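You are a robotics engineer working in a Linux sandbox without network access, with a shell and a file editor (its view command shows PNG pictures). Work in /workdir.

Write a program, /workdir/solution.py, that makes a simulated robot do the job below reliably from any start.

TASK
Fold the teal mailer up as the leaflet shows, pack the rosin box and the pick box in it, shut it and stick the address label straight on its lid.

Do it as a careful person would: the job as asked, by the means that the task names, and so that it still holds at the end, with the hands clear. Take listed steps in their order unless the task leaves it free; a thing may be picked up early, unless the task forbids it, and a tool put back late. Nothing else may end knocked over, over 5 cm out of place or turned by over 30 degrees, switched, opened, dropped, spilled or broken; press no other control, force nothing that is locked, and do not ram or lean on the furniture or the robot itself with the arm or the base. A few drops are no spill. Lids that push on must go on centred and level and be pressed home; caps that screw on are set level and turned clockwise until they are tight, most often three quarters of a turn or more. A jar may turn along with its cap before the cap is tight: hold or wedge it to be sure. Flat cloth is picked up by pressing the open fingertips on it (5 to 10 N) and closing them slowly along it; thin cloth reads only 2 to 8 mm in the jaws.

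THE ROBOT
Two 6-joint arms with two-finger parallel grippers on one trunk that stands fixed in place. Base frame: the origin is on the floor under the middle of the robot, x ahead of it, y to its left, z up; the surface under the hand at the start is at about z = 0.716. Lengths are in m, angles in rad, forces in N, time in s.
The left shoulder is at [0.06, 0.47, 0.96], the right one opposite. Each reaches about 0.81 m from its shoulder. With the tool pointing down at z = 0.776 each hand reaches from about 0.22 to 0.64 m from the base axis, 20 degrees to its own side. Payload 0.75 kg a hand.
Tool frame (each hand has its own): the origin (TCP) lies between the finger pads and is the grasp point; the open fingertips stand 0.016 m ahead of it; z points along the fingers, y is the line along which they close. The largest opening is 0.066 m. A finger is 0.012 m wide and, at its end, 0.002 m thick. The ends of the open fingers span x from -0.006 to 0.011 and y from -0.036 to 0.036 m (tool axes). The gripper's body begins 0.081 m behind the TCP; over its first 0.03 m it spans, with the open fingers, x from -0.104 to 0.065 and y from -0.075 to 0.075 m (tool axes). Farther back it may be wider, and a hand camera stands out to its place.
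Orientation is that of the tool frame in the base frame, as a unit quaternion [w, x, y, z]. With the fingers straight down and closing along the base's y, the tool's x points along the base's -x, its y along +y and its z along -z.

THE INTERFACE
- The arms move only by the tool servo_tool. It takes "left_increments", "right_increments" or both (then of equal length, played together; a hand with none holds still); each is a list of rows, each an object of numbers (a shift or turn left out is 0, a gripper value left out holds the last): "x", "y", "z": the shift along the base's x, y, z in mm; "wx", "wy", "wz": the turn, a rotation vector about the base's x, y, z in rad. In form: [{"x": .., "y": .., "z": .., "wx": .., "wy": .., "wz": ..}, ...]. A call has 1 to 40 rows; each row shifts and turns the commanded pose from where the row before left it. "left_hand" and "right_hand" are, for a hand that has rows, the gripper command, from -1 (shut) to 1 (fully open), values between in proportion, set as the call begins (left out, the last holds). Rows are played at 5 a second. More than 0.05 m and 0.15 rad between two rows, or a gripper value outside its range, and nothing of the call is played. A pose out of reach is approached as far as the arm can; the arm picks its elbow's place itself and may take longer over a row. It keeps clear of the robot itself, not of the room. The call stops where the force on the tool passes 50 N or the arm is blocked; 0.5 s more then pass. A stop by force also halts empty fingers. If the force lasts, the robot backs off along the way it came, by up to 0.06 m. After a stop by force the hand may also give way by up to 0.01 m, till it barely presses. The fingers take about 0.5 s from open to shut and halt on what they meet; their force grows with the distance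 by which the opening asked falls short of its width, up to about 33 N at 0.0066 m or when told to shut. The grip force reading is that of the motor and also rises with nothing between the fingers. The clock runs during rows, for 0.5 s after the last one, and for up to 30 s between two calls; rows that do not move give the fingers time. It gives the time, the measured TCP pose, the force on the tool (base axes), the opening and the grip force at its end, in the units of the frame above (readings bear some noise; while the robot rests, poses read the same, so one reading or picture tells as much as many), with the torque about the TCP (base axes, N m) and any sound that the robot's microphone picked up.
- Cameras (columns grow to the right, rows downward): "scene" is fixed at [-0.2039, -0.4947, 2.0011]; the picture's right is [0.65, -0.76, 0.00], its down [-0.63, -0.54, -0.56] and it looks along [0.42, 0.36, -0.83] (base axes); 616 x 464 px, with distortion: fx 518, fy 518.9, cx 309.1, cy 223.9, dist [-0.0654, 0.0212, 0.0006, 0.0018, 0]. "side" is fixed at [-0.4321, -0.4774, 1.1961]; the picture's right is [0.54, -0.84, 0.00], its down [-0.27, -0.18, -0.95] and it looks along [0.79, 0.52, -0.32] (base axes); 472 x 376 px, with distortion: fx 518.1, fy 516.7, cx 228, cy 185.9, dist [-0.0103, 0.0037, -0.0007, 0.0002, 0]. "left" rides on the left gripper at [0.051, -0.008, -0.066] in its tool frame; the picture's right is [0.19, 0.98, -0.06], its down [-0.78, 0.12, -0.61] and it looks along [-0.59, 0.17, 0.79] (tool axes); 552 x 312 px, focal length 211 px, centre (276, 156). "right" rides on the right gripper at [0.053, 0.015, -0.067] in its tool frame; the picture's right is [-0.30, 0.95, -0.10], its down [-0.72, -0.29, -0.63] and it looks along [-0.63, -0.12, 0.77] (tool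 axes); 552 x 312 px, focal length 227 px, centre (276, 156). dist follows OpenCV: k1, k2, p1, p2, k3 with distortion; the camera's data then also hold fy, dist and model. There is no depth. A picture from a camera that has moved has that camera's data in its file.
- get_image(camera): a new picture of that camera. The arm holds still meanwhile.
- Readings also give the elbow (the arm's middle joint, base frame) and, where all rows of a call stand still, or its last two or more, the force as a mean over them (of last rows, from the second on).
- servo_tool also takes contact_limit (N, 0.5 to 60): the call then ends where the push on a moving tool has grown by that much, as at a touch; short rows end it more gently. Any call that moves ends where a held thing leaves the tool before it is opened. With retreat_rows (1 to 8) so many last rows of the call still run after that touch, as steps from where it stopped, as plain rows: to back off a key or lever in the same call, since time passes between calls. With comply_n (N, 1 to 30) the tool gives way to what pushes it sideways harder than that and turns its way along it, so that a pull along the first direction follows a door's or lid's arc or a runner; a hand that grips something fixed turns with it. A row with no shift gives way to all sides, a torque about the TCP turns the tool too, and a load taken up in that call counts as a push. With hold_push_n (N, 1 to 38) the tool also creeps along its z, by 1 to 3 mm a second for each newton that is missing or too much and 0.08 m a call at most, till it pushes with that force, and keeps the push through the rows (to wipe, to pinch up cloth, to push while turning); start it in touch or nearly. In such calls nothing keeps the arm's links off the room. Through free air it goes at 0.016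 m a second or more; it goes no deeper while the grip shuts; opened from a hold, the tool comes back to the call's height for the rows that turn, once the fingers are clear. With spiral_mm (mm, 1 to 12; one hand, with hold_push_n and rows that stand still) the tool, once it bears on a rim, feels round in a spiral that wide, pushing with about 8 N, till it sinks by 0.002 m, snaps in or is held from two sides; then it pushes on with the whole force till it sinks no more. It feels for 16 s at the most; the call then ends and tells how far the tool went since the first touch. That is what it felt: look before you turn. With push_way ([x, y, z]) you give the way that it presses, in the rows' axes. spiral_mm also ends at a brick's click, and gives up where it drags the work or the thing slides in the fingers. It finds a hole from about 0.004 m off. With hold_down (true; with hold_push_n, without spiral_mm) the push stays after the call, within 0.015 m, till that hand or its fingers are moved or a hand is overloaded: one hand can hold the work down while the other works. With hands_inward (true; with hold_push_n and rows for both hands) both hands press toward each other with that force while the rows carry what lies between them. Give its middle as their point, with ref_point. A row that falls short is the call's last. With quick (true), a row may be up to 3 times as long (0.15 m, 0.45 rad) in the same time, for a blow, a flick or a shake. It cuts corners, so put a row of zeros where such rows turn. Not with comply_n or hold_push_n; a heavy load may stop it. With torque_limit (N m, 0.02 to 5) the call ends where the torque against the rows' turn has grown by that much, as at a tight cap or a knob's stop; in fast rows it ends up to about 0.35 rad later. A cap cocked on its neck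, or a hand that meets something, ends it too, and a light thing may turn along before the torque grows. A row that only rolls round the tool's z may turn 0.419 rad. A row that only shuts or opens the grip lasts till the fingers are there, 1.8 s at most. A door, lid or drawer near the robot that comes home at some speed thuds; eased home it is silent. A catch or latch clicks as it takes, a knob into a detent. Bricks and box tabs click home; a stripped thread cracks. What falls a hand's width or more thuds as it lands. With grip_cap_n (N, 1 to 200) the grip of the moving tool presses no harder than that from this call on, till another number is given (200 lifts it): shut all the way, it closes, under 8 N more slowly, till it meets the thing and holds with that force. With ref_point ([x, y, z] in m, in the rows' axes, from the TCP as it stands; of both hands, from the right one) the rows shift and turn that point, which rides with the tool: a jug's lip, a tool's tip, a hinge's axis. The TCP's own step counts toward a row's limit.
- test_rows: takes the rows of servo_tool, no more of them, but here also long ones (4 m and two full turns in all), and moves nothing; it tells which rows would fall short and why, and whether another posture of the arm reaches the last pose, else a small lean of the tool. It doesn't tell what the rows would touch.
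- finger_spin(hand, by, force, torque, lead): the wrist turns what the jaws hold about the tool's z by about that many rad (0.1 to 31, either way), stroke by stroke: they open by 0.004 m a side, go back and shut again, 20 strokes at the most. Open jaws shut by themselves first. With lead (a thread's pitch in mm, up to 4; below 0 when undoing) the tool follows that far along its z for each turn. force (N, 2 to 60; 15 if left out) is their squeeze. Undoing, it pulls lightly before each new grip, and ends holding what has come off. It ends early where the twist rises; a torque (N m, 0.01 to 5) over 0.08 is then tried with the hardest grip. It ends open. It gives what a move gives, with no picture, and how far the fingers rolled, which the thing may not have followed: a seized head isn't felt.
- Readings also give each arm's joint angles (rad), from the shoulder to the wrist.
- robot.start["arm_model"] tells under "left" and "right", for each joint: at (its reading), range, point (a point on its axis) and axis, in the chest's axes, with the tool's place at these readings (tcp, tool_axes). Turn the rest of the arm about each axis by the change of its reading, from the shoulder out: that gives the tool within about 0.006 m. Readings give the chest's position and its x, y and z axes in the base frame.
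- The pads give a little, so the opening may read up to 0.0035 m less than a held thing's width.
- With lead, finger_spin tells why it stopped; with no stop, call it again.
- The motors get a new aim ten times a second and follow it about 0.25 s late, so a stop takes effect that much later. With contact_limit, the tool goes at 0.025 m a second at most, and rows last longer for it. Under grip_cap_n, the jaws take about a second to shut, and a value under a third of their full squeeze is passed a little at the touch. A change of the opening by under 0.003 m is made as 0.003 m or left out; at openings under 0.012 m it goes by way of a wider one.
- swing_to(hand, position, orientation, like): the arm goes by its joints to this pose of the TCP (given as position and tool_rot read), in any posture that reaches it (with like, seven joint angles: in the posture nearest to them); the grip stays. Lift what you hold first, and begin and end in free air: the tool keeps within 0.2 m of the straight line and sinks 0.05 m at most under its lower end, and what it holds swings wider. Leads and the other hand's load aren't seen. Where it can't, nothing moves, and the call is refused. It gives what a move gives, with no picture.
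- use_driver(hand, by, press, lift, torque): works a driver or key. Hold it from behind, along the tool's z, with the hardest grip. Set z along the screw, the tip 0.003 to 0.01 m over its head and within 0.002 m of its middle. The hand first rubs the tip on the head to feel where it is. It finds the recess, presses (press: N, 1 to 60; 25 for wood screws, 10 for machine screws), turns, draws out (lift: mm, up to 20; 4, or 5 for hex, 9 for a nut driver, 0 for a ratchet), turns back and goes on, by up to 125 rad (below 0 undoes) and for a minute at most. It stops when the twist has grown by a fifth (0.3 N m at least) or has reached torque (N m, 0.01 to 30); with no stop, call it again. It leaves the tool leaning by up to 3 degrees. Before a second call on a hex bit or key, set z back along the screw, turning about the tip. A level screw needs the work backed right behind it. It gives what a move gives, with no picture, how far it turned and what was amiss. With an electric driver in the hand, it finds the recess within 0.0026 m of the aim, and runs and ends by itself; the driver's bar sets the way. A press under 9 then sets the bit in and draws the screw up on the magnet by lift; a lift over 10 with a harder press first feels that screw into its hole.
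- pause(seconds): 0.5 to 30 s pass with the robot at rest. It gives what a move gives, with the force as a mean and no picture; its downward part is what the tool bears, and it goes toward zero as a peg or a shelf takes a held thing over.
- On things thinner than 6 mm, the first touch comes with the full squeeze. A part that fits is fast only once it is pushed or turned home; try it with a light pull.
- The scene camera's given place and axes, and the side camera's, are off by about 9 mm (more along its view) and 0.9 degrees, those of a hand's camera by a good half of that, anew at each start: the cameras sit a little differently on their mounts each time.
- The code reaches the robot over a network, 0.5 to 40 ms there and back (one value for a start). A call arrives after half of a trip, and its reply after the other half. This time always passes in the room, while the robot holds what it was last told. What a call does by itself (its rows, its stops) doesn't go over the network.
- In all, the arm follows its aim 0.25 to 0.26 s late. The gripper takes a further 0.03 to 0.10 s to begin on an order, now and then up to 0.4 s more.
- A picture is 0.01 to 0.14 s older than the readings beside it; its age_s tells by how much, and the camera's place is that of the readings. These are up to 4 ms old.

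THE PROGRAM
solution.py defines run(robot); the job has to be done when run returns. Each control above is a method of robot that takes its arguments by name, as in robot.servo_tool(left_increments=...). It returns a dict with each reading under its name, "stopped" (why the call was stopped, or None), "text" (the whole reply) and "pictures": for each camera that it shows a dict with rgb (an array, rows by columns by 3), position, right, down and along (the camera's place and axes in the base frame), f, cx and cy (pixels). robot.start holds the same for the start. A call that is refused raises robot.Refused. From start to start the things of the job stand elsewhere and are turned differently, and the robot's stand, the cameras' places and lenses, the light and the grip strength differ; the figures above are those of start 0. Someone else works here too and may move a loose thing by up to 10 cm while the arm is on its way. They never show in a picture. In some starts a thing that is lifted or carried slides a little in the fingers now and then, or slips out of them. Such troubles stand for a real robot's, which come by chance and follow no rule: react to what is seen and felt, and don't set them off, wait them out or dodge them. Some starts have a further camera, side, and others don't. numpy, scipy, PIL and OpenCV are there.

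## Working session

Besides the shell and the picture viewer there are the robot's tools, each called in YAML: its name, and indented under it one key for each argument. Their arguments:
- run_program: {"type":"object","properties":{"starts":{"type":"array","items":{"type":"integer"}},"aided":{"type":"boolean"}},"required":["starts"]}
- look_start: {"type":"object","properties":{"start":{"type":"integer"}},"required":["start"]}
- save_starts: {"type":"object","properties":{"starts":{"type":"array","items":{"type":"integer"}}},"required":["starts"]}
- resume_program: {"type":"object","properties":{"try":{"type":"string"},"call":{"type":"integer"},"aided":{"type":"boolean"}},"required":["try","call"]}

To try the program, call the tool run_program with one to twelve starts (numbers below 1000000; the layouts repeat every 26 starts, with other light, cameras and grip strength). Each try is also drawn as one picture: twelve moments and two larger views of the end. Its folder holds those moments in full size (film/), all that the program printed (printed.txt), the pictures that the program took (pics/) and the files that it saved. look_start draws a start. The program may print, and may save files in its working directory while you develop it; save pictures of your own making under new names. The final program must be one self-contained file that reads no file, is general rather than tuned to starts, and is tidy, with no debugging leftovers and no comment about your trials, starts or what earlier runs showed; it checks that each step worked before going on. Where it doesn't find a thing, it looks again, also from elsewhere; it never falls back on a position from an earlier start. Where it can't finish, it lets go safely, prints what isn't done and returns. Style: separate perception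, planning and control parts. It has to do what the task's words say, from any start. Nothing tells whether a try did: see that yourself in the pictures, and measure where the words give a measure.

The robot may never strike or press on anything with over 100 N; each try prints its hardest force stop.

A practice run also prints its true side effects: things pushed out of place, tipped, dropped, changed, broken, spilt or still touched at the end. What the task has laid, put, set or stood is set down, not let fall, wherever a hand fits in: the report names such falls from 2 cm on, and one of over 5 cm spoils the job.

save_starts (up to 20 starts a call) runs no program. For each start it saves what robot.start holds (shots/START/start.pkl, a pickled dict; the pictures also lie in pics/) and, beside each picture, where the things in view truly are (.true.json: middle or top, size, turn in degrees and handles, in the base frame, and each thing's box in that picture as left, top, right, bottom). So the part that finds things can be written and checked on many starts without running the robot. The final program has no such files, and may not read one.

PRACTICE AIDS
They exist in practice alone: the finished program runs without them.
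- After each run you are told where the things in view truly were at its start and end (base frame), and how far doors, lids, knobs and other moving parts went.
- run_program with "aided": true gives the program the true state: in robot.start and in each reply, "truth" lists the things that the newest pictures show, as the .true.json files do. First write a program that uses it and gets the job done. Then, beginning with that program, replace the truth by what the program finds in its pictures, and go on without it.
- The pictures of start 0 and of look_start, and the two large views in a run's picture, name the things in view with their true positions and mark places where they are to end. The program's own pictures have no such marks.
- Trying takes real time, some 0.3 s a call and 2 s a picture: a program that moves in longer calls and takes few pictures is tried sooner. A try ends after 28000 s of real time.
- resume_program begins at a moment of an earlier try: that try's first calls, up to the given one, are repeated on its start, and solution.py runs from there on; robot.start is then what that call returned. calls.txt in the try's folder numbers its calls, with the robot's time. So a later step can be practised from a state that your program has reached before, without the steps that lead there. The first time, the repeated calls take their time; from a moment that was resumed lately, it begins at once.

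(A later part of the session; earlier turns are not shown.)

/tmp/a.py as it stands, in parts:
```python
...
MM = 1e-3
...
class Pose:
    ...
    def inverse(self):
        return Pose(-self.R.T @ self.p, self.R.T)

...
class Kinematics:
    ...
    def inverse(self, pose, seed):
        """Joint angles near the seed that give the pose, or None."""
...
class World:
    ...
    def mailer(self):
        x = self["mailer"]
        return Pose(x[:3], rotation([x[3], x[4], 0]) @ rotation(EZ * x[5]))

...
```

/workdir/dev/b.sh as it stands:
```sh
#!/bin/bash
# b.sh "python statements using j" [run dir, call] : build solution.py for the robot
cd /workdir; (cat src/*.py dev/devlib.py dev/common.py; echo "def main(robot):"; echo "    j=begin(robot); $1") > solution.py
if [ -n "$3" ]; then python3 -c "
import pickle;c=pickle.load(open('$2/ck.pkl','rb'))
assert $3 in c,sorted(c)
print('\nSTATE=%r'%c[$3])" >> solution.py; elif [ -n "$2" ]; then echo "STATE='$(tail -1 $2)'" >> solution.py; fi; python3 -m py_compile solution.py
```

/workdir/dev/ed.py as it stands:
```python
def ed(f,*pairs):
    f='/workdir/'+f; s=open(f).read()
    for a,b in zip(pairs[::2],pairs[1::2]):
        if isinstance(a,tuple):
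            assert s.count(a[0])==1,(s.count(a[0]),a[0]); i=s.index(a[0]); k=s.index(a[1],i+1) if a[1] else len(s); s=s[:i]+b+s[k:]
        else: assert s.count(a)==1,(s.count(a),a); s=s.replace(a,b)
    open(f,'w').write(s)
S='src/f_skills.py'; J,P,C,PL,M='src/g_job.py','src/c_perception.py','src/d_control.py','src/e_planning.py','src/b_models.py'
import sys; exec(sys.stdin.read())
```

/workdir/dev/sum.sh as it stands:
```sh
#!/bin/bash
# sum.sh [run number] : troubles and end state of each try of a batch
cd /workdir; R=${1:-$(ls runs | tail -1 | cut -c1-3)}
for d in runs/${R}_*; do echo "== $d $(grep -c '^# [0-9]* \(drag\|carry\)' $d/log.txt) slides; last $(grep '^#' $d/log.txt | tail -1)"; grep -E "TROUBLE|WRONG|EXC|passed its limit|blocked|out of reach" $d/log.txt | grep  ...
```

```bash
cd /workdir && grep -n "^#" runs/096_start50/log.txt | head; grep -n "front" runs/096_start50/log.txt | cut -c1-220 | tail -30; sed -n 1,80p dev/common.py
```

```text
1:# 177 raise_front_wall left
2:# 177 pinch left fore
13:# 189 pinch left fore
40:# 221 drag 370,0/-90
48:# 231 fold_back_wall right
63:# 250 fold_front_wall left
1:# 177 raise_front_wall left
10:187 L -98,-78,12 F-6,-6,21 w56.6 | front=4 back=40 M376,-4,729/-90
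15:  see 708/871 711/873 err 0,2/-0.1 front-4
22:200 L -98,-79,12 e1,-3,-1 F-6,-7,20 w58.6 | front=28 back=40 LFE=6 M382,-8,729/-90
24:202 L -98,-79,75 w65.6 | front=9 back=39 M384,-10,729/-90
32:212 L -51,-29,59 e4,-3,2 | front=74 back=40 M391,-11,729/-93
34:214 L -149,-47,111 e1,1,1 | front=41
36:216 R 7,13,104 e2,-2,-1 | front=40 M388,-13,729/-92
63:# 250 fold_front_wall left
73:262 L 9,-6,49 e4,-3,2 | front=124 M374,-3,729/-91
74:263 L 12,12,40 e7,-2,15 F-1,-4,19 w42.9 | front=142 back=88 LFE=-9 RFE=-10 M381,-7,729/-93
76:265 L -98,-59,107 w43.8 | front=87 lid=1? RFE=-9
77:  see 500/716 511/732 511/737 err 1,2/0.7 front+10
78:  WRONG front 97 is 87
80:  see 369/594 351/588 err 0,2/0.6 front+10
81:  WRONG front 97 is 87
83:274 L 6,-5,46 e1,-3,-1 w44.2 | front=130
84:275 L 9,13,39 e4,0,14 F-2,-5,19 w43.2 | front=146 LFE=-18 RFE=-18 M391,-10,729/-95
86:277 L -99,-58,107 w43.8 | front=89 LFE=-13 RFE=-13
91:286 L 7,-3,48 | front=131
92:287 L 8,14,39 e3,1,14 F0,-2,16 w42.6 | front=146 LFE=-21 RFE=-21 M400,-14,729/-98
94:289 L -100,-59,107 w43.8 | front=89 LFE=-14 RFE=-14
def sync(w,spread=1): w.assume_creases({n:SPY.T['teal mailer '+t]['now'] for n,t in TN.items() if 'teal mailer '+t in SPY.T},spread)
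def now(n): return SPY.T['teal mailer '+TN[n]]['now']
def pp(p): return f"{iv(p.p[:2]*1e3)}/{p.yaw/DEG:.0f}" if p else '-'
def traced(cls,name,show=None):
    f=getattr(cls,name)
    def g(self,*a,**k):
        if not isinstance(self,Rehearsal): SPY.p('#',SPY.n,name,*[pp(x) if isinstance(x,Pose) else x for x in (*a,*k.values()) if isinstance(x,(str,Pose))]); autock(self.arms)
        return f(self,*a,**k)
    g.__name__=name; setattr(cls,name,g)
def steps(j,last=99):
    while j.agenda() and j.done<last: j.do_next_step()
def begin(robot,quick=True):
    global plan_stations
    for n in 'raise_back_wall raise_front_wall fold_back_wall fold_front_wall fold_ears fold_side pinch square_front lock_side fold_tuck fold_wing shut_lid'.split(): traced(Folding,n)
    for n in 'drag take_box put_box pack lay_label press_label find_label nudge_feeder'.split(): traced(Handling,n)
    for n in 'look_around recover'.split(): traced(Job,n)
    ps,note,init=plan_stations,Bench.note,Trouble.__init__
    def plan_stations(*a):
        r=ps(*a)
        if r[0][0]: SPY.p('  plan',*[h[0].upper()+(pp(s) if s else '') for s,h in r])
        return r
    def _note(self,name,found,least):
        t=SPY.T.get({'feeder':'address label'}.get(name,name)); p=found[1]*LABEL_ON_FEEDER if name=='feeder' else found[1]
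        if least!=.35 or found[0]>.28 and t and np.linalg.norm((p.p-t['centre'])[:2])>.015: SPY.p('  note',name,f'{found[0]:.2f}',pp(p),*([f"err {iv((p.p-t['centre'])*1e3)}/{wrap(p.yaw/DEG-t['yaw'],90):.0f}"] if t else []))
        return note(self,name,found,least)
    survey=Hands.survey
    def _survey(self,*h,**k):
        r=survey(self,*h,**k)
        if 'teal mailer' in SPY.T:
            bad={n:now(n) for n,t in TN.items() if 'teal mailer '+t in SPY.T and abs(now(n)-self.angle(n))>(25 if n[-3:] in('ear','top','ner') else 8)}
            if bad: SPY.p('  WRONG',*[f'{SHORT[n]} {self.angle(n):.0f} is {v:.0f}' for n,v in bad.items()])
        else: SPY.p('  est',pp(self.world.mailer),*[f'{SHORT[n]}={self.angle(n):.0f}' for n in TN if abs(self.angle(n))>3])
        return r
    def _init(self,*a):
        init(self,*a); SPY.p('TROUBLE',SPY.n,*a,'<',*[f.name for f in traceback.extract_stack()[::-1] if f.name not in 'g _init check move _move go fly settle reach'.split()][:2])
    Bench.note,Hands.survey,Trouble.__init__=_note,_survey,_init
    j=restore() if 'STATE' in globals() else Job(robot)
    SPY.job=j; SPY.world=j.world; return j
def ft(j,h):
    w=j.world; t=w.mailer.inverse()*w.tip(h); o=w.opening[h]/2; SPY.p('   tips',(t([[0,-o,0],[0,o,0]])*1e3).round(1).tolist(),'ff',j.arms.reading[h+'_finger_force'])
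```

```bash
cd /workdir && python3 dev/ed.py <<'E'
ed(S,"before.inverse()(self.world.mailer.p)[1] < 8 * MM:","before.inverse()(self.world.mailer.p)[1] < 14 * MM:")
E
rm -rf /tmp/src_bak9; cp -r src /tmp/src_bak9; dev/b.sh "j.work()"
```

```text
(no output)
```

run_program:
  starts: [101,76,60,62,54,32,33,39,52,53]
  aided: true

```text
start 101: the program ran to its end; ended at 2176 s after 1004 calls; force stops 11, the hardest at 52 N; side effects: none; picture: runs/097_start101/film.png
truly, at the start (base frame, m): teal mailer middle [0.343, 0.006, 0.727], turned -114.0 degrees; rosin box middle [0.415, 0.316, 0.736], turned -117.0 degrees; teal mailer inside top [0.346, 0.005, 0.728], turned -114.0 degrees; pick box middle [0.513, 0.281, 0.735], turned 27.0 degrees; address label middle [0.234, -0.259, 0.801], turned -119.0 degrees; teal mailer right outer wall middle [0.292, -0.108, 0.727], turned to -0.0 degrees (shut 90.0, open 0.0); teal mailer right back ear middle [0.373, -0.132, 0.727], turned to 0.0 degrees (shut 90.0, open 0.0); teal mailer left inner wall middle [0.421, 0.184, 0.727], turned to 0.0 degrees (shut 90.0, open 0.0); teal mailer right wall top middle [0.278, -0.14, 0.727], turned to 0.0 degrees (shut 90.0, open 0.0); teal mailer left wall top middle [0.407, 0.153, 0.727], turned to 0.0 degrees (shut 90.0, open 0.0); teal mailer right inner wall middle [0.264, -0.171, 0.727], turned to 0.0 degrees (shut 90.0, open 0.0); teal mailer back wall middle [0.421, -0.028, 0.727], turned to -0.0 degrees (shut 90.0, open 0.0); teal mailer left outer wall middle [0.393, 0.121, 0.727], turned to -0.0 degrees (shut 90.0, open 0.0); teal mailer right front ear middle [0.22, -0.064, 0.727], turned to -0.0 degrees (shut 90.0, open 0.0); teal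 mailer right lid wing middle [0.455, -0.158, 0.727], turned to 0.0 degrees (shut 90.0, open 0.0); label feeder middle [0.27, -0.279, 0.763], turned -119.0 degrees
truly, at the end (base frame, m): address label middle [0.234, -0.259, 0.801], turned -119.0 degrees; label feeder middle [0.27, -0.279, 0.763], turned -119.0 degrees; teal mailer right wall top middle [0.373, -0.055, 0.79], turned to 93.3 degrees (shut 90.0, open 0.0); teal mailer right outer wall middle [0.373, -0.059, 0.759], turned to 89.6 degrees (shut 90.0, open 0.0); teal mailer right inner wall middle [0.374, -0.051, 0.759], turned to 86.0 degrees (shut 90.0, open 0.0); teal mailer right lid wing middle [0.375, -0.046, 0.765], turned to 92.4 degrees (shut 90.0, open 0.0); teal mailer front wall middle [0.324, 0.038, 0.758], turned to 89.2 degrees (shut 90.0, open 0.0); teal mailer lid middle [0.379, 0.035, 0.788], turned to 91.3 degrees (shut 90.0, open 0.0); teal mailer left wall top middle [0.384, 0.125, 0.79], turned to 93.2 degrees (shut 90.0, open 0.0); teal mailer left inner wall middle [0.384, 0.121, 0.759], turned to 86.1 degrees (shut 90.0, open 0.0); teal mailer left outer wall middle [0.384, 0.128, 0.759], turned to 89.6 degrees (shut 90.0, open 0.0)
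truly, parts that move: teal mailer right outer wall turns from 90 (shut) to 0 (open) degrees: -0 at the start, -0.1 to 90.4 on the way, 89.6 at the end; teal mailer right back ear turns from 90 (shut) to 0 (open) degrees: 0 at the start, -31 to 165.9 on the way, 89.5 at the end; teal mailer left inner wall turns from 90 (shut) to 0 (open) degrees: 0 at the start, 0 to 111.6 on the way, 86.1 at the end; teal mailer right wall top turns from 90 (shut) to 0 (open) degrees: 0 at the start, -0.8 to 98.3 on the way, 93.3 at the end; teal mailer left wall top turns from 90 (shut) to 0 (open) degrees: 0 at the start, -0.3 to 98.1 on the way, 93.2 at the end; teal mailer right inner wall turns from 90 (shut) to 0 (open) degrees: 0 at the start, -0.1 to 111.8 on the way, 86 at the end; teal mailer back wall turns from 90 (shut) to 0 (open) degrees: -0 at the start, -0 to 149.2 on the way, 91.2 at the end; teal mailer left outer wall turns from 90 (shut) to 0 (open) degrees: -0 at the start, -2.1 to 90.4 on the way, 89.6 at the end
Trying again to lay the label on the lid: a move was cut short.
Trying again to lay the label on the lid: a move was cut short.
Trying again to lay the label on the lid: a move was cut short.
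Trying again to lay the label on the lid: a move was cut short.

start 76: the program ran to its end; ended at 1279 s after 613 calls; force stops 0; side effects: none; picture: runs/097_start76/film.png
truly, at the start (base frame, m): teal mailer middle [0.315, -0.034, 0.729], turned -116.0 degrees; rosin box middle [0.33, 0.259, 0.738], turned -90.0 degrees; teal mailer inside top [0.319, -0.036, 0.73], turned -116.0 degrees; pick box middle [0.422, 0.28, 0.738], turned 9.0 degrees; address label middle [0.341, -0.385, 0.802], turned -74.0 degrees; teal mailer right back ear middle [0.34, -0.174, 0.729], turned to 0.0 degrees (shut 90.0, open 0.0); teal mailer left front ear middle [0.29, 0.105, 0.729], turned to -0.0 degrees (shut 90.0, open 0.0); teal mailer right outer wall middle [0.259, -0.146, 0.729], turned to -0.0 degrees (shut 90.0, open 0.0); teal mailer left wall top middle [0.386, 0.109, 0.729], turned to 0.0 degrees (shut 90.0, open 0.0); teal mailer left outer wall middle [0.371, 0.077, 0.729], turned to -0.0 degrees (shut 90.0, open 0.0); teal mailer left inner wall middle [0.402, 0.139, 0.729], turned to 0.0 degrees (shut 90.0, open 0.0); teal mailer back wall middle [0.392, -0.073, 0.729], turned to -0.0 degrees (shut 90.0, open 0.0); teal mailer right wall top middle [0.244, -0.178, 0.729], turned to 0.0 degrees (shut 90.0, open 0.0); teal mailer right lid wing middle [0.42, -0.204, 0.729], turned to 0.0 degrees (shut 90.0, open 0.0); teal mailer right inner wall middle [0.229, -0.208, 0.729], turned to 0.0 degrees (shut 90.0, open 0.0); teal mailer right front ear middle [0.189, -0.099, 0.729], turned to -0.0 degrees (shut 90.0, open 0.0)
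truly, at the end (base frame, m): address label middle [0.392, -0.018, 0.792], turned -92.0 degrees; teal mailer right wall top middle [0.393, -0.087, 0.792], turned to 93.3 degrees (shut 90.0, open 0.0); teal mailer left wall top middle [0.394, 0.093, 0.792], turned to 93.3 degrees (shut 90.0, open 0.0); teal mailer right outer wall middle [0.393, -0.09, 0.761], turned to 89.6 degrees (shut 90.0, open 0.0); teal mailer left outer wall middle [0.394, 0.097, 0.761], turned to 89.6 degrees (shut 90.0, open 0.0); teal mailer right inner wall middle [0.394, -0.083, 0.761], turned to 86.1 degrees (shut 90.0, open 0.0); teal mailer left inner wall middle [0.394, 0.09, 0.761], turned to 86.0 degrees (shut 90.0, open 0.0); teal mailer left lid wing middle [0.395, 0.084, 0.766], turned to 91.7 degrees (shut 90.0, open 0.0); teal mailer right lid wing middle [0.395, -0.077, 0.766], turned to 94.3 degrees (shut 90.0, open 0.0); label feeder middle [0.38, -0.374, 0.765], turned -74.0 degrees; teal mailer lid middle [0.394, 0.003, 0.79], turned to 91.5 degrees (shut 90.0, open 0.0); teal mailer front wall middle [0.339, 0.003, 0.76], turned to 89.4 degrees (shut 90.0, open 0.0); mailer leaflet middle [0.637, 0.4, 0.86], turned -95.0 degrees
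truly, parts that move: teal mailer right back ear turns from 90 (shut) to 0 (open) degrees: 0 at the start, -31.5 to 166.3 on the way, 89.6 at the end; teal mailer left front ear turns from 90 (shut) to 0 (open) degrees: -0 at the start, -24.8 to 165.9 on the way, 89.5 at the end; teal mailer right outer wall turns from 90 (shut) to 0 (open) degrees: -0 at the start, -0.1 to 90.4 on the way, 89.6 at the end; teal mailer left wall top turns from 90 (shut) to 0 (open) degrees: 0 at the start, -0.2 to 95.4 on the way, 93.3 at the end; teal mailer left outer wall turns from 90 (shut) to 0 (open) degrees: -0 at the start, -0.1 to 90.9 on the way, 89.6 at the end; teal mailer left inner wall turns from 90 (shut) to 0 (open) degrees: 0 at the start, -0.1 to 108.6 on the way, 86 at the end; teal mailer back wall turns from 90 (shut) to 0 (open) degrees: -0 at the start, -0 to 149.6 on the way, 91 at the end; teal mailer right wall top turns from 90 (shut) to 0 (open) degrees: 0 at the start, -0.2 to 98.5 on the way, 93.3 at the end

start 60: the program ran to its end; ended at 1196 s after 587 calls; force stops 0; side effects: none; picture: runs/097_start60/film.png
truly, at the start (base frame, m): teal mailer middle [0.265, -0.049, 0.721], turned -104.0 degrees; rosin box middle [0.261, 0.267, 0.731], turned -84.0 degrees; teal mailer inside top [0.269, -0.05, 0.722], turned -104.0 degrees; pick box middle [0.373, 0.245, 0.729], turned -114.0 degrees; address label middle [0.306, -0.379, 0.795], turned -82.0 degrees; teal mailer right lid wing middle [0.403, -0.193, 0.721], turned to 0.0 degrees (shut 90.0, open 0.0); teal mailer right back ear middle [0.318, -0.18, 0.721], turned to 0.0 degrees (shut 90.0, open 0.0); label feeder middle [0.346, -0.373, 0.757], turned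 -82.0 degrees; teal mailer lid middle [0.429, -0.091, 0.721], turned to -0.0 degrees (shut 90.0, open 0.0); teal mailer tuck flap middle [0.507, -0.111, 0.721], turned to -0.0 degrees (shut 90.0, open 0.0); teal mailer left inner wall middle [0.314, 0.139, 0.721], turned to 0.0 degrees (shut 90.0, open 0.0); teal mailer back wall middle [0.348, -0.07, 0.721], turned to -0.0 degrees (shut 90.0, open 0.0); teal mailer left wall top middle [0.305, 0.106, 0.721], turned to 0.0 degrees (shut 90.0, open 0.0); teal mailer right outer wall middle [0.234, -0.17, 0.721], turned to -0.0 degrees (shut 90.0, open 0.0); teal mailer right wall top middle [0.225, -0.204, 0.721], turned to 0.0 degrees (shut 90.0, open 0.0); teal mailer left outer wall middle [0.296, 0.072, 0.721], turned to -0.0 degrees (shut 90.0, open 0.0)
truly, at the end (base frame, m): address label middle [0.405, -0.009, 0.783], turned -88.0 degrees; teal mailer left wall top middle [0.401, 0.096, 0.784], turned to 93.1 degrees (shut 90.0, open 0.0); teal mailer right wall top middle [0.406, -0.084, 0.784], turned to 93.2 degrees (shut 90.0, open 0.0); label feeder middle [0.346, -0.373, 0.757], turned -82.0 degrees; teal mailer left outer wall middle [0.401, 0.1, 0.753], turned to 89.6 degrees (shut 90.0, open 0.0); teal mailer right outer wall middle [0.406, -0.087, 0.753], turned to 89.6 degrees (shut 90.0, open 0.0); teal mailer left inner wall middle [0.401, 0.092, 0.753], turned to 86.2 degrees (shut 90.0, open 0.0); teal mailer left lid wing middle [0.402, 0.087, 0.759], turned to 92.6 degrees (shut 90.0, open 0.0); teal mailer right inner wall middle [0.406, -0.08, 0.753], turned to 86.1 degrees (shut 90.0, open 0.0); teal mailer right lid wing middle [0.407, -0.075, 0.759], turned to 93.1 degrees (shut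 90.0, open 0.0); teal mailer lid middle [0.404, 0.006, 0.782], turned to 91.5 degrees (shut 90.0, open 0.0); teal mailer front wall middle [0.349, 0.005, 0.752], turned to 89.4 degrees (shut 90.0, open 0.0); mailer leaflet middle [0.575, 0.477, 0.852], turned -82.0 degrees
truly, parts that move: teal mailer right lid wing turns from 90 (shut) to 0 (open) degrees: 0 at the start, -0.7 to 167.4 on the way, 93.1 at the end; teal mailer right back ear turns from 90 (shut) to 0 (open) degrees: 0 at the start, -33.8 to 166.9 on the way, 89.5 at the end; teal mailer lid turns from 90 (shut) to 0 (open) degrees: -0 at the start, -3.4 to 91.5 on the way, 91.5 at the end; teal mailer tuck flap turns from 90 (shut) to 0 (open) degrees: -0 at the start, -0 to 123.1 on the way, 88.1 at the end; teal mailer left inner wall turns from 90 (shut) to 0 (open) degrees: 0 at the start, -0.1 to 119 on the way, 86.2 at the end; teal mailer back wall turns from 90 (shut) to 0 (open) degrees: -0 at the start, -0 to 142.3 on the way, 91 at the end; teal mailer left wall top turns from 90 (shut) to 0 (open) degrees: 0 at the start, -0.1 to 97.9 on the way, 93.1 at the end; teal mailer right outer wall turns from 90 (shut) to 0 (open) degrees: -0 at the start, -0.1 to 90.4 on the way, 89.6 at the end

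start 62: the program ran to its end; ended at 1361 s after 657 calls; force stops 0; side effects: none; picture: runs/097_start62/film.png
truly, at the start (base frame, m): teal mailer middle [0.298, 0.086, 0.724], turned -125.0 degrees; rosin box middle [0.242, 0.283, 0.734], turned -93.0 degrees; teal mailer inside top [0.301, 0.084, 0.726], turned -125.0 degrees; pick box middle [0.332, 0.329, 0.734], turned -100.0 degrees; address label middle [0.336, -0.336, 0.798], turned -102.0 degrees; mailer leaflet middle [0.557, 0.493, 0.856], turned -95.0 degrees; teal mailer right back ear middle [0.3, -0.055, 0.724], turned to 0.0 degrees (shut 90.0, open 0.0); teal mailer right lid wing middle [0.375, -0.098, 0.724], turned to 0.0 degrees (shut 90.0, open 0.0); teal mailer back wall middle [0.368, 0.036, 0.724], turned to -0.0 degrees (shut 90.0, open 0.0); teal mailer lid middle [0.436, -0.012, 0.724], turned to -0.0 degrees (shut 90.0, open 0.0); teal mailer left inner wall middle [0.411, 0.244, 0.724], turned to 0.0 degrees (shut 90.0, open 0.0); teal mailer right outer wall middle [0.225, -0.016, 0.724], turned to -0.0 degrees (shut 90.0, open 0.0); teal mailer left wall top middle [0.391, 0.216, 0.724], turned to 0.0 degrees (shut 90.0, open 0.0); teal mailer right wall top middle [0.205, -0.044, 0.724], turned to 0.0 degrees (shut 90.0, open 0.0); teal mailer tuck flap middle [0.501, -0.059, 0.724], turned to -0.0 degrees (shut 90.0, open 0.0); teal mailer right inner wall middle [0.185, -0.072, 0.724], turned to 0.0 degrees (shut 90.0, open 0.0)
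truly, at the end (base frame, m): address label middle [0.357, -0.025, 0.787], turned -91.0 degrees; teal mailer left wall top middle [0.354, 0.088, 0.787], turned to 93.3 degrees (shut 90.0, open 0.0); teal mailer right wall top middle [0.355, -0.093, 0.787], turned to 93.1 degrees (shut 90.0, open 0.0); label feeder middle [0.376, -0.344, 0.76], turned -102.0 degrees; teal mailer left outer wall middle [0.354, 0.091, 0.756], turned to 89.6 degrees (shut 90.0, open 0.0); teal mailer right outer wall middle [0.355, -0.096, 0.756], turned to 89.6 degrees (shut 90.0, open 0.0); teal mailer left inner wall middle [0.354, 0.084, 0.756], turned to 86.0 degrees (shut 90.0, open 0.0); teal mailer left lid wing middle [0.356, 0.079, 0.762], turned to 91.5 degrees (shut 90.0, open 0.0); teal mailer right inner wall middle [0.355, -0.089, 0.756], turned to 86.2 degrees (shut 90.0, open 0.0); teal mailer right lid wing middle [0.356, -0.083, 0.762], turned to 93.0 degrees (shut 90.0, open 0.0); teal mailer lid middle [0.355, -0.002, 0.785], turned to 91.5 degrees (shut 90.0, open 0.0); teal mailer front wall middle [0.3, -0.002, 0.756], turned to 89.4 degrees (shut 90.0, open 0.0); mailer leaflet middle [0.557, 0.493, 0.856], turned -95.0 degrees
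truly, parts that move: teal mailer right back ear turns from 90 (shut) to 0 (open) degrees: 0 at the start, -31.4 to 166.4 on the way, 89.5 at the end; teal mailer right lid wing turns from 90 (shut) to 0 (open) degrees: 0 at the start, -18.7 to 165.6 on the way, 93 at the end; teal mailer back wall turns from 90 (shut) to 0 (open) degrees: -0 at the start, -0 to 149.5 on the way, 91 at the end; teal mailer lid turns from 90 (shut) to 0 (open) degrees: -0 at the start, -3.6 to 91.5 on the way, 91.5 at the end; teal mailer left inner wall turns from 90 (shut) to 0 (open) degrees: 0 at the start, -0.1 to 119 on the way, 86 at the end; teal mailer right outer wall turns from 90 (shut) to 0 (open) degrees: -0 at the start, -0.1 to 90.5 on the way, 89.6 at the end; teal mailer left wall top turns from 90 (shut) to 0 (open) degrees: 0 at the start, -0.2 to 99.1 on the way, 93.3 at the end; teal mailer right wall top turns from 90 (shut) to 0 (open) degrees: 0 at the start, -0.4 to 94.7 on the way, 93.1 at the end
Trying again to pack the pick box: the pick box is not where it was.

start 54: the program ran to its end; ended at 1457 s after 750 calls; force stops 6, the hardest at 138 N; side effects: kit label feed is still touched; picture: runs/097_start54/film.png
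truly, at the start (base frame, m): teal mailer middle [0.346, -0.091, 0.73], turned -128.0 degrees; rosin box middle [0.319, 0.278, 0.74], turned -120.0 degrees; teal mailer inside top [0.349, -0.093, 0.732], turned -128.0 degrees; pick box middle [0.414, 0.218, 0.738], turned -131.0 degrees; address label middle [0.234, -0.382, 0.804], turned -88.0 degrees; teal mailer back wall middle [0.414, -0.144, 0.73], turned to -0.0 degrees (shut 90.0, open 0.0); teal mailer right back ear middle [0.342, -0.232, 0.73], turned to 0.0 degrees (shut 90.0, open 0.0); teal mailer lid middle [0.48, -0.195, 0.73], turned to -0.0 degrees (shut 90.0, open 0.0); teal mailer right outer wall middle [0.269, -0.19, 0.73], turned to -0.0 degrees (shut 90.0, open 0.0); teal mailer right lid wing middle [0.415, -0.278, 0.73], turned to 0.0 degrees (shut 90.0, open 0.0); teal mailer right wall top middle [0.248, -0.217, 0.73], turned to 0.0 degrees (shut 90.0, open 0.0); teal mailer left back ear middle [0.482, -0.053, 0.73], turned to 0.0 degrees (shut 90.0, open 0.0); teal mailer front wall middle [0.279, -0.039, 0.73], turned to 0.0 degrees (shut 90.0, open 0.0); teal mailer right inner wall middle [0.227, -0.244, 0.73], turned to 0.0 degrees (shut 90.0, open 0.0); teal mailer right front ear middle [0.21, -0.129, 0.73], turned to -0.0 degrees (shut 90.0, open 0.0); teal mailer left lid wing middle [0.544, -0.112, 0.73], turned to 0.0 degrees (shut 90.0, open 0.0)
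truly, at the end (base frame, m): address label middle [0.235, -0.384, 0.804], turned -86.0 degrees; label feeder middle [0.275, -0.382, 0.766], turned -86.0 degrees; teal mailer left wall top middle [0.404, 0.109, 0.793], turned to 93.3 degrees (shut 90.0, open 0.0); teal mailer left outer wall middle [0.404, 0.112, 0.762], turned to 89.6 degrees (shut 90.0, open 0.0); teal mailer left inner wall middle [0.404, 0.105, 0.762], turned to 86.0 degrees (shut 90.0, open 0.0); teal mailer left lid wing middle [0.406, 0.099, 0.768], turned to 93.9 degrees (shut 90.0, open 0.0); teal mailer lid middle [0.405, 0.019, 0.791], turned to 91.3 degrees (shut 90.0, open 0.0); teal mailer front wall middle [0.351, 0.018, 0.761], turned to 89.2 degrees (shut 90.0, open 0.0); teal mailer back wall middle [0.458, 0.019, 0.762], turned to 91.1 degrees (shut 90.0, open 0.0); mailer leaflet middle [0.649, 0.289, 0.861], turned -116.0 degrees; teal mailer right wall top middle [0.406, -0.072, 0.793], turned to 93.2 degrees (shut 90.0, open 0.0); teal mailer right inner wall middle [0.406, -0.068, 0.762], turned to 86.2 degrees (shut 90.0, open 0.0); teal mailer right outer wall middle [0.406, -0.075, 0.762], turned to 89.6 degrees (shut 90.0, open 0.0)
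truly, parts that move: teal mailer back wall turns from 90 (shut) to 0 (open) degrees: -0 at the start, -0 to 142.9 on the way, 91.1 at the end; teal mailer right back ear turns from 90 (shut) to 0 (open) degrees: 0 at the start, -32 to 164.7 on the way, 89.5 at the end; teal mailer lid turns from 90 (shut) to 0 (open) degrees: -0 at the start, -3.2 to 91.3 on the way, 91.3 at the end; teal mailer right outer wall turns from 90 (shut) to 0 (open) degrees: -0 at the start, -0.1 to 90.4 on the way, 89.6 at the end; teal mailer right lid wing turns from 90 (shut) to 0 (open) degrees: 0 at the start, -0.3 to 167.5 on the way, 94 at the end; teal mailer right wall top turns from 90 (shut) to 0 (open) degrees: 0 at the start, -0.2 to 98.5 on the way, 93.2 at the end; teal mailer left back ear turns from 90 (shut) to 0 (open) degrees: 0 at the start, -35.2 to 167.6 on the way, 89.5 at the end; teal mailer front wall turns from 90 (shut) to 0 (open) degrees: 0 at the start, 0 to 148.5 on the way, 89.2 at the end
Trying again to raise the front wall: a move was cut short.
Trying again to find the label: a move was cut short.
Trying again to find the label: a move was cut short.
Trying again to find the label: a move was cut short.
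Trying again to find the label: a move was cut short.

start 32: the program ran to its end; ended at 567 s after 276 calls; force stops 0; side effects: kit mailer right inner is still touched; kit mailer left inner is still touched; picture: runs/097_start32/film.png
truly, at the start (base frame, m): teal mailer middle [0.29, -0.133, 0.719], turned -85.0 degrees; rosin box middle [0.231, 0.133, 0.729], turned -71.0 degrees; teal mailer inside top [0.294, -0.132, 0.721], turned -85.0 degrees; pick box middle [0.398, 0.095, 0.728], turned -173.0 degrees; address label middle [0.273, -0.479, 0.793], turned -59.0 degrees; teal mailer left back ear middle [0.364, -0.012, 0.719], turned to 0.0 degrees (shut 90.0, open 0.0); teal mailer left wall top middle [0.276, 0.027, 0.719], turned to 0.0 degrees (shut 90.0, open 0.0); teal mailer left inner wall middle [0.273, 0.061, 0.719], turned to 0.0 degrees (shut 90.0, open 0.0); teal mailer left outer wall middle [0.279, -0.008, 0.719], turned to -0.0 degrees (shut 90.0, open 0.0); teal mailer left lid wing middle [0.45, -0.013, 0.719], turned to 0.0 degrees (shut 90.0, open 0.0); teal mailer left front ear middle [0.196, -0.027, 0.719], turned to -0.0 degrees (shut 90.0, open 0.0); teal mailer back wall middle [0.375, -0.125, 0.719], turned to -0.0 degrees (shut 90.0, open 0.0); label feeder middle [0.308, -0.459, 0.755], turned -59.0 degrees; teal mailer lid middle [0.459, -0.118, 0.719], turned to -0.0 degrees (shut 90.0, open 0.0); teal mailer front wall middle [0.205, -0.14, 0.719], turned to 0.0 degrees (shut 90.0, open 0.0); teal mailer tuck flap middle [0.539, -0.11, 0.719], turned to -0.0 degrees (shut 90.0, open 0.0)
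truly, at the end (base frame, m): teal mailer middle [0.307, -0.075, 0.719], turned -81.0 degrees; rosin box middle [0.249, 0.299, 0.729], turned -71.0 degrees; teal mailer inside top [0.311, -0.074, 0.721], turned -81.0 degrees; pick box middle [0.381, 0.349, 0.728], turned -173.0 degrees; address label middle [0.273, -0.479, 0.793], turned -59.0 degrees; teal mailer right inner wall middle [0.339, -0.266, 0.719], turned to 0.1 degrees (shut 90.0, open 0.0); teal mailer left inner wall middle [0.275, 0.117, 0.719], turned to 0.0 degrees (shut 90.0, open 0.0); teal mailer right wall top middle [0.334, -0.232, 0.719], turned to -0.1 degrees (shut 90.0, open 0.0); teal mailer left wall top middle [0.281, 0.083, 0.719], turned to -0.0 degrees (shut 90.0, open 0.0); teal mailer right outer wall middle [0.328, -0.198, 0.719], turned to -0.0 degrees (shut 90.0, open 0.0); teal mailer left outer wall middle [0.287, 0.049, 0.719], turned to 0.0 degrees (shut 90.0, open 0.0); teal mailer left front ear middle [0.206, 0.024, 0.719], turned to 0.0 degrees (shut 90.0, open 0.0); teal mailer right back ear middle [0.402, -0.174, 0.738], turned to 0.0 degrees (shut 90.0, open 0.0); teal mailer right front ear middle [0.243, -0.201, 0.719], turned to 0.0 degrees (shut 90.0, open 0.0); teal mailer left back ear middle [0.36, 0.048, 0.744], turned to 18.8 degrees (shut 90.0, open 0.0); teal mailer right lid wing middle [0.467, -0.155, 0.791], turned to -1.0 degrees (shut 90.0, open 0.0)
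truly, parts that move: teal mailer left back ear turns from 90 (shut) to 0 (open) degrees: 0 at the start, 0 to 37.9 on the way, 18.8 at the end; teal mailer left wall top turns from 90 (shut) to 0 (open) degrees: 0 at the start, 0 to 0 on the way, -0 at the end; teal mailer left inner wall turns from 90 (shut) to 0 (open) degrees: 0 at the start, 0 to 0 on the way, 0 at the end; teal mailer left outer wall turns from 90 (shut) to 0 (open) degrees: -0 at the start, -0 to -0 on the way, 0 at the end; teal mailer left lid wing turns from 90 (shut) to 0 (open) degrees: 0 at the start, -1.5 to 0 on the way, -1.4 at the end; teal mailer left front ear turns from 90 (shut) to 0 (open) degrees: -0 at the start, -0 to -0 on the way, 0 at the end; teal mailer back wall turns from 90 (shut) to 0 (open) degrees: -0 at the start, -0 to 85.5 on the way, 39.6 at the end; teal mailer lid turns from 90 (shut) to 0 (open) degrees: -0 at the start, -1.8 to 0.2 on the way, -0.7 at the end
Trying again to raise the front wall: a move was cut short.
Trying again to raise the front wall: a move was cut short.
Trying again to raise the front wall: a move was cut short.
Trying again to raise the front wall: a move was cut short.

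start 33: the program ran to its end; ended at 1339 s after 638 calls; force stops 0; side effects: none; picture: runs/097_start33/film.png
truly, at the start (base frame, m): teal mailer middle [0.283, -0.007, 0.722], turned -63.0 degrees; rosin box middle [0.273, 0.249, 0.731], turned -117.0 degrees; teal mailer inside top [0.287, -0.005, 0.724], turned -63.0 degrees; pick box middle [0.363, 0.273, 0.731], turned -54.0 degrees; address label middle [0.373, -0.358, 0.796], turned -94.0 degrees; teal mailer right wall top middle [0.356, -0.149, 0.722], turned to 0.0 degrees (shut 90.0, open 0.0); teal mailer right inner wall middle [0.372, -0.18, 0.722], turned to 0.0 degrees (shut 90.0, open 0.0); teal mailer right outer wall middle [0.34, -0.118, 0.722], turned to -0.0 degrees (shut 90.0, open 0.0); teal mailer right back ear middle [0.41, -0.07, 0.722], turned to 0.0 degrees (shut 90.0, open 0.0); teal mailer left lid wing middle [0.386, 0.164, 0.722], turned to 0.0 degrees (shut 90.0, open 0.0); teal mailer right front ear middle [0.26, -0.147, 0.722], turned to -0.0 degrees (shut 90.0, open 0.0); teal mailer left back ear middle [0.306, 0.133, 0.722], turned to 0.0 degrees (shut 90.0, open 0.0); teal mailer right lid wing middle [0.482, -0.023, 0.722], turned to 0.0 degrees (shut 90.0, open 0.0); teal mailer back wall middle [0.359, 0.032, 0.722], turned to -0.0 degrees (shut 90.0, open 0.0); label feeder middle [0.414, -0.362, 0.758], turned -94.0 degrees; teal mailer lid middle [0.434, 0.07, 0.722], turned to -0.0 degrees (shut 90.0, open 0.0)
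truly, at the end (base frame, m): address label middle [0.356, -0.021, 0.785], turned -92.0 degrees; teal mailer left wall top middle [0.354, 0.091, 0.785], turned to 93.1 degrees (shut 90.0, open 0.0); teal mailer right wall top middle [0.351, -0.089, 0.785], turned to 93.2 degrees (shut 90.0, open 0.0); teal mailer left outer wall middle [0.354, 0.095, 0.754], turned to 89.6 degrees (shut 90.0, open 0.0); teal mailer right outer wall middle [0.351, -0.092, 0.754], turned to 89.6 degrees (shut 90.0, open 0.0); teal mailer left inner wall middle [0.354, 0.087, 0.754], turned to 86.3 degrees (shut 90.0, open 0.0); teal mailer left lid wing middle [0.355, 0.083, 0.76], turned to 91.4 degrees (shut 90.0, open 0.0); teal mailer right inner wall middle [0.351, -0.085, 0.754], turned to 86.2 degrees (shut 90.0, open 0.0); teal mailer right lid wing middle [0.353, -0.08, 0.76], turned to 92.3 degrees (shut 90.0, open 0.0); label feeder middle [0.414, -0.362, 0.758], turned -94.0 degrees; teal mailer lid middle [0.353, 0.001, 0.783], turned to 91.5 degrees (shut 90.0, open 0.0); teal mailer front wall middle [0.298, 0.002, 0.753], turned to 89.4 degrees (shut 90.0, open 0.0); mailer leaflet middle [0.536, 0.46, 0.853], turned -88.0 degrees
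truly, parts that move: teal mailer right wall top turns from 90 (shut) to 0 (open) degrees: 0 at the start, -0.5 to 98.3 on the way, 93.2 at the end; teal mailer right inner wall turns from 90 (shut) to 0 (open) degrees: 0 at the start, 0 to 117.9 on the way, 86.2 at the end; teal mailer right outer wall turns from 90 (shut) to 0 (open) degrees: -0 at the start, -0.1 to 90.4 on the way, 89.6 at the end; teal mailer right back ear turns from 90 (shut) to 0 (open) degrees: 0 at the start, -31.7 to 166 on the way, 89.5 at the end; teal mailer left lid wing turns from 90 (shut) to 0 (open) degrees: 0 at the start, -15 to 163.9 on the way, 91.4 at the end; teal mailer right front ear turns from 90 (shut) to 0 (open) degrees: -0 at the start, -23.6 to 165.5 on the way, 89.5 at the end; teal mailer left back ear turns from 90 (shut) to 0 (open) degrees: 0 at the start, -34.3 to 165.3 on the way, 89.6 at the end; teal mailer right lid wing turns from 90 (shut) to 0 (open) degrees: 0 at the start, -1.5 to 166.2 on the way, 92.3 at the end
Trying again to raise the back wall: the pick box is not where it was.

start 39: the program ran to its end; ended at 1273 s after 605 calls; force stops 0; side effects: none; picture: runs/097_start39/film.png
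truly, at the start (base frame, m): teal mailer middle [0.331, 0.014, 0.727], turned -101.0 degrees; rosin box middle [0.228, 0.272, 0.736], turned -67.0 degrees; teal mailer inside top [0.335, 0.013, 0.729], turned -101.0 degrees; pick box middle [0.398, 0.339, 0.735], turned 32.0 degrees; address label middle [0.462, -0.254, 0.801], turned -101.0 degrees; teal mailer left inner wall middle [0.366, 0.205, 0.727], turned to 0.0 degrees (shut 90.0, open 0.0); teal mailer left wall top middle [0.36, 0.171, 0.727], turned to 0.0 degrees (shut 90.0, open 0.0); teal mailer left outer wall middle [0.354, 0.137, 0.727], turned to -0.0 degrees (shut 90.0, open 0.0); mailer leaflet middle [0.55, 0.561, 0.858], turned -75.0 degrees; teal mailer left back ear middle [0.434, 0.111, 0.727], turned to 0.0 degrees (shut 90.0, open 0.0); teal mailer right front ear middle [0.227, -0.082, 0.727], turned to -0.0 degrees (shut 90.0, open 0.0); teal mailer right outer wall middle [0.308, -0.109, 0.727], turned to -0.0 degrees (shut 90.0, open 0.0); teal mailer left front ear middle [0.269, 0.141, 0.727], turned to -0.0 degrees (shut 90.0, open 0.0); teal mailer right wall top middle [0.301, -0.143, 0.727], turned to 0.0 degrees (shut 90.0, open 0.0); teal mailer front wall middle [0.247, 0.03, 0.727], turned to 0.0 degrees (shut 90.0, open 0.0); teal mailer right inner wall middle [0.295, -0.177, 0.727], turned to 0.0 degrees (shut 90.0, open 0.0)
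truly, at the end (base frame, m): teal mailer middle [0.368, 0.05, 0.727], turned -89.0 degrees; address label middle [0.37, 0.029, 0.79], turned -90.0 degrees; teal mailer left wall top middle [0.365, 0.14, 0.79], turned to 93.1 degrees (shut 90.0, open 0.0); teal mailer right wall top middle [0.37, -0.04, 0.79], turned to 93.7 degrees (shut 90.0, open 0.0); teal mailer left outer wall middle [0.365, 0.144, 0.759], turned to 89.6 degrees (shut 90.0, open 0.0); teal mailer right outer wall middle [0.37, -0.043, 0.759], turned to 89.6 degrees (shut 90.0, open 0.0); teal mailer left inner wall middle [0.366, 0.136, 0.759], turned to 86.2 degrees (shut 90.0, open 0.0); teal mailer right inner wall middle [0.37, -0.036, 0.759], turned to 85.7 degrees (shut 90.0, open 0.0); teal mailer left lid wing middle [0.367, 0.131, 0.765], turned to 92.3 degrees (shut 90.0, open 0.0); teal mailer right lid wing middle [0.371, -0.031, 0.765], turned to 92.1 degrees (shut 90.0, open 0.0); label feeder middle [0.502, -0.262, 0.763], turned -101.0 degrees; teal mailer lid middle [0.368, 0.05, 0.788], turned to 91.5 degrees (shut 90.0, open 0.0); teal mailer front wall middle [0.313, 0.049, 0.758], turned to 89.4 degrees (shut 90.0, open 0.0); teal mailer back wall middle [0.421, 0.051, 0.759], turned to 91.0 degrees (shut 90.0, open 0.0); mailer leaflet middle [0.55, 0.561, 0.858], turned -75.0 degrees
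truly, parts that move: teal mailer left inner wall turns from 90 (shut) to 0 (open) degrees: 0 at the start, -0.1 to 111.6 on the way, 86.2 at the end; teal mailer left wall top turns from 90 (shut) to 0 (open) degrees: 0 at the start, -0.3 to 97.2 on the way, 93.1 at the end; teal mailer left outer wall turns from 90 (shut) to 0 (open) degrees: -0 at the start, -0.1 to 90.4 on the way, 89.6 at the end; teal mailer left back ear turns from 90 (shut) to 0 (open) degrees: 0 at the start, -30.9 to 167.5 on the way, 89.7 at the end; teal mailer right front ear turns from 90 (shut) to 0 (open) degrees: -0 at the start, -40.3 to 164.5 on the way, 89.5 at the end; teal mailer right outer wall turns from 90 (shut) to 0 (open) degrees: -0 at the start, -0.1 to 90.5 on the way, 89.6 at the end; teal mailer left front ear turns from 90 (shut) to 0 (open) degrees: -0 at the start, -40.3 to 166.4 on the way, 89.8 at the end; teal mailer right wall top turns from 90 (shut) to 0 (open) degrees: 0 at the start, -0.8 to 95.1 on the way, 93.7 at the end

start 52: the program ran to its end; ended at 1207 s after 591 calls; force stops 0; side effects: none; picture: runs/097_start52/film.png
truly, at the start (base frame, m): teal mailer middle [0.327, -0.073, 0.718], turned -140.0 degrees; rosin box middle [0.395, 0.195, 0.727], turned -141.0 degrees; teal mailer inside top [0.33, -0.076, 0.719], turned -140.0 degrees; pick box middle [0.488, 0.203, 0.726], turned -116.0 degrees; address label middle [0.288, -0.418, 0.791], turned -102.0 degrees; teal mailer right lid wing middle [0.354, -0.271, 0.718], turned to 0.0 degrees (shut 90.0, open 0.0); teal mailer lid middle [0.435, -0.204, 0.718], turned to -0.0 degrees (shut 90.0, open 0.0); teal mailer left front ear middle [0.361, 0.064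, 0.718], turned to -0.0 degrees (shut 90.0, open 0.0); teal mailer tuck flap middle [0.486, -0.265, 0.718], turned to -0.0 degrees (shut 90.0, open 0.0); teal mailer right back ear middle [0.293, -0.21, 0.718], turned to 0.0 degrees (shut 90.0, open 0.0); teal mailer back wall middle [0.382, -0.139, 0.718], turned to -0.0 degrees (shut 90.0, open 0.0); teal mailer left inner wall middle [0.477, 0.051, 0.718], turned to 0.0 degrees (shut 90.0, open 0.0); label feeder middle [0.328, -0.427, 0.754], turned -102.0 degrees; teal mailer left wall top middle [0.45, 0.029, 0.718], turned to 0.0 degrees (shut 90.0, open 0.0); teal mailer left outer wall middle [0.424, 0.007, 0.718], turned to -0.0 degrees (shut 90.0, open 0.0); teal mailer left lid wing middle [0.516, -0.137, 0.718], turned to 0.0 degrees (shut 90.0, open 0.0)
truly, at the end (base frame, m): address label middle [0.391, -0.007, 0.781], turned -86.0 degrees; teal mailer left wall top middle [0.385, 0.099, 0.781], turned to 93.2 degrees (shut 90.0, open 0.0); teal mailer right wall top middle [0.394, -0.082, 0.781], turned to 93.2 degrees (shut 90.0, open 0.0); teal mailer left outer wall middle [0.385, 0.102, 0.75], turned to 89.6 degrees (shut 90.0, open 0.0); teal mailer right outer wall middle [0.394, -0.085, 0.75], turned to 89.6 degrees (shut 90.0, open 0.0); teal mailer left inner wall middle [0.385, 0.095, 0.749], turned to 86.1 degrees (shut 90.0, open 0.0); teal mailer left lid wing middle [0.387, 0.09, 0.755], turned to 91.9 degrees (shut 90.0, open 0.0); teal mailer right inner wall middle [0.394, -0.078, 0.749], turned to 86.1 degrees (shut 90.0, open 0.0); teal mailer right lid wing middle [0.395, -0.072, 0.755], turned to 93.5 degrees (shut 90.0, open 0.0); label feeder middle [0.361, -0.426, 0.754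], turned -85.0 degrees; teal mailer lid middle [0.39, 0.009, 0.778], turned to 91.5 degrees (shut 90.0, open 0.0); teal mailer front wall middle [0.335, 0.006, 0.749], turned to 89.4 degrees (shut 90.0, open 0.0)
truly, parts that move: teal mailer right lid wing turns from 90 (shut) to 0 (open) degrees: 0 at the start, -1.6 to 168 on the way, 93.5 at the end; teal mailer lid turns from 90 (shut) to 0 (open) degrees: -0 at the start, -3.9 to 91.5 on the way, 91.5 at the end; teal mailer left front ear turns from 90 (shut) to 0 (open) degrees: -0 at the start, -29.1 to 167.3 on the way, 89.5 at the end; teal mailer tuck flap turns from 90 (shut) to 0 (open) degrees: -0 at the start, -0 to 127.9 on the way, 88.1 at the end; teal mailer right back ear turns from 90 (shut) to 0 (open) degrees: 0 at the start, -31.9 to 166.6 on the way, 89.7 at the end; teal mailer back wall turns from 90 (shut) to 0 (open) degrees: -0 at the start, -0 to 142.3 on the way, 91 at the end; teal mailer left inner wall turns from 90 (shut) to 0 (open) degrees: 0 at the start, 0 to 110.5 on the way, 86.1 at the end; teal mailer left wall top turns from 90 (shut) to 0 (open) degrees: 0 at the start, -0.1 to 94.9 on the way, 93.2 at the end

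start 53: the program ran to its end; ended at 1204 s after 594 calls; force stops 0; side effects: none; picture: runs/097_start53/film.png
truly, at the start (base frame, m): teal mailer middle [0.352, -0.049, 0.725], turned -79.0 degrees; rosin box middle [0.333, 0.241, 0.735], turned -75.0 degrees; teal mailer inside top [0.356, -0.048, 0.726], turned -79.0 degrees; pick box middle [0.44, 0.221, 0.733], turned -79.0 degrees; address label middle [0.325, -0.386, 0.798], turned -107.0 degrees; teal mailer right outer wall middle [0.376, -0.172, 0.725], turned to -0.0 degrees (shut 90.0, open 0.0); teal mailer left back ear middle [0.412, 0.079, 0.725], turned to 0.0 degrees (shut 90.0, open 0.0); teal mailer right wall top middle [0.383, -0.206, 0.725], turned to 0.0 degrees (shut 90.0, open 0.0); teal mailer right back ear middle [0.456, -0.145, 0.725], turned to 0.0 degrees (shut 90.0, open 0.0); teal mailer left wall top middle [0.321, 0.108, 0.725], turned to 0.0 degrees (shut 90.0, open 0.0); teal mailer left inner wall middle [0.314, 0.141, 0.725], turned to 0.0 degrees (shut 90.0, open 0.0); teal mailer left outer wall middle [0.328, 0.074, 0.725], turned to -0.0 degrees (shut 90.0, open 0.0); teal mailer right inner wall middle [0.389, -0.24, 0.725], turned to 0.0 degrees (shut 90.0, open 0.0); teal mailer left lid wing middle [0.498, 0.087, 0.725], turned to 0.0 degrees (shut 90.0, open 0.0); teal mailer back wall middle [0.436, -0.033, 0.725], turned to -0.0 degrees (shut 90.0, open 0.0); teal mailer right lid wing middle [0.539, -0.12, 0.725], turned to 0.0 degrees (shut 90.0, open 0.0)
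truly, at the end (base frame, m): address label middle [0.402, -0.018, 0.787], turned -87.0 degrees; teal mailer left wall top middle [0.392, 0.091, 0.788], turned to 93.0 degrees (shut 90.0, open 0.0); teal mailer right wall top middle [0.403, -0.089, 0.788], turned to 93.3 degrees (shut 90.0, open 0.0); teal mailer left outer wall middle [0.392, 0.095, 0.757], turned to 89.6 degrees (shut 90.0, open 0.0); teal mailer right outer wall middle [0.403, -0.092, 0.757], turned to 89.6 degrees (shut 90.0, open 0.0); teal mailer left inner wall middle [0.392, 0.088, 0.757], turned to 86.3 degrees (shut 90.0, open 0.0); teal mailer left lid wing middle [0.394, 0.083, 0.762], turned to 91.9 degrees (shut 90.0, open 0.0); teal mailer right inner wall middle [0.403, -0.085, 0.757], turned to 86.0 degrees (shut 90.0, open 0.0); teal mailer right lid wing middle [0.404, -0.079, 0.762], turned to 93.3 degrees (shut 90.0, open 0.0); label feeder middle [0.364, -0.396, 0.761], turned -108.0 degrees; teal mailer lid middle [0.398, 0.001, 0.786], turned to 91.5 degrees (shut 90.0, open 0.0); teal mailer front wall middle [0.343, -0.002, 0.756], turned to 89.4 degrees (shut 90.0, open 0.0); mailer leaflet middle [0.696, 0.435, 0.856], turned -100.0 degrees
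truly, parts that move: teal mailer right outer wall turns from 90 (shut) to 0 (open) degrees: -0 at the start, -0.1 to 90.4 on the way, 89.6 at the end; teal mailer left back ear turns from 90 (shut) to 0 (open) degrees: 0 at the start, -30.2 to 166.2 on the way, 89.5 at the end; teal mailer right wall top turns from 90 (shut) to 0 (open) degrees: 0 at the start, -0.2 to 98.4 on the way, 93.3 at the end; teal mailer right back ear turns from 90 (shut) to 0 (open) degrees: 0 at the start, -31.6 to 170 on the way, 89.5 at the end; teal mailer left wall top turns from 90 (shut) to 0 (open) degrees: 0 at the start, -0.2 to 94.8 on the way, 93 at the end; teal mailer left inner wall turns from 90 (shut) to 0 (open) degrees: 0 at the start, 0 to 119.3 on the way, 86.3 at the end; teal mailer left outer wall turns from 90 (shut) to 0 (open) degrees: -0 at the start, -0.1 to 90.5 on the way, 89.6 at the end; teal mailer right inner wall turns from 90 (shut) to 0 (open) degrees: 0 at the start, -0.1 to 118.8 on the way, 86 at the end
Trying again to pack the pick box: the pick box is not where it was.
```

```bash
cd /workdir; dev/sum.sh
```

```text
== runs/097_start101 29 slides; last # 994 lay_label left
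  WRONG front 83 is 95
  WRONG front 83 is 95
  WRONG front 85 is 95
  WRONG front 85 is 95
  WRONG front 86 is 95
  WRONG RW 105 is 92
  WRONG RW 103 is 92
  WRONG RW 104 is 92
== runs/097_start32 6 slides; last # 273 drag 314,-65/-76
160 L -193,-24,8 e27,35,6 R 196,-27,2 e46,-91,1 F2,-4,17 | left hand out of reach, approached as far as the arm can: row 2 (row 2: the arm w
TROUBLE 160 a move was cut short < drag make_room
189 L -191,-21,9 e17,23,8 R 197,-28,2 e19,-48,1 F0,-3,16 | left hand out of reach, approached as far as the arm can: row 2 (row 2: the arm w
TROUBLE 189 a move was cut short < drag make_room
218 L -194,-25,10 e12,20,8 R 194,-27,2 e15,-47,1 | left hand out of reach, approached as far as the arm can: row 1 (row 1: the arm would mee
TROUBLE 218 a move was cut short < drag make_room
247 L -193,-25,9 e11,21,7 R 196,-26,2 e16,-47,1 | left hand out of reach, approached as far as the arm can: row 1 (row 1: the arm would meet
TROUBLE 247 a move was cut short < drag make_room
== runs/097_start33 6 slides; last # 625 press_label left
TROUBLE 63 the pick box is not where it was < take_box clear_boxes
== runs/097_start39 5 slides; last # 592 press_label left
== runs/097_start52 3 slides; last # 578 press_label left
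== runs/097_start53 1 slides; last # 581 press_label left
TROUBLE 363 the pick box is not where it was < take_box pack
== runs/097_start54 4 slides; last # 746 nudge_feeder right
145 L -2,15,6 e-2,0,1  stopped in row 4 (left hand): the force on the tool passed its limit at 138 N 
TROUBLE 146 a move was cut short < hold raise_front_wall
  WRONG front 100 is 89
  WRONG front 97 is 89
  WRONG front 98 is 89
  WRONG front 98 is 90
  WRONG front 98 is 90
  WRONG front 98 is 90
== runs/097_start60 3 slides; last # 574 press_label left
== runs/097_start62 6 slides; last # 644 press_label left
TROUBLE 428 the pick box is not where it was < take_box pack
== runs/097_start76 5 slides; last # 600 press_label left
```

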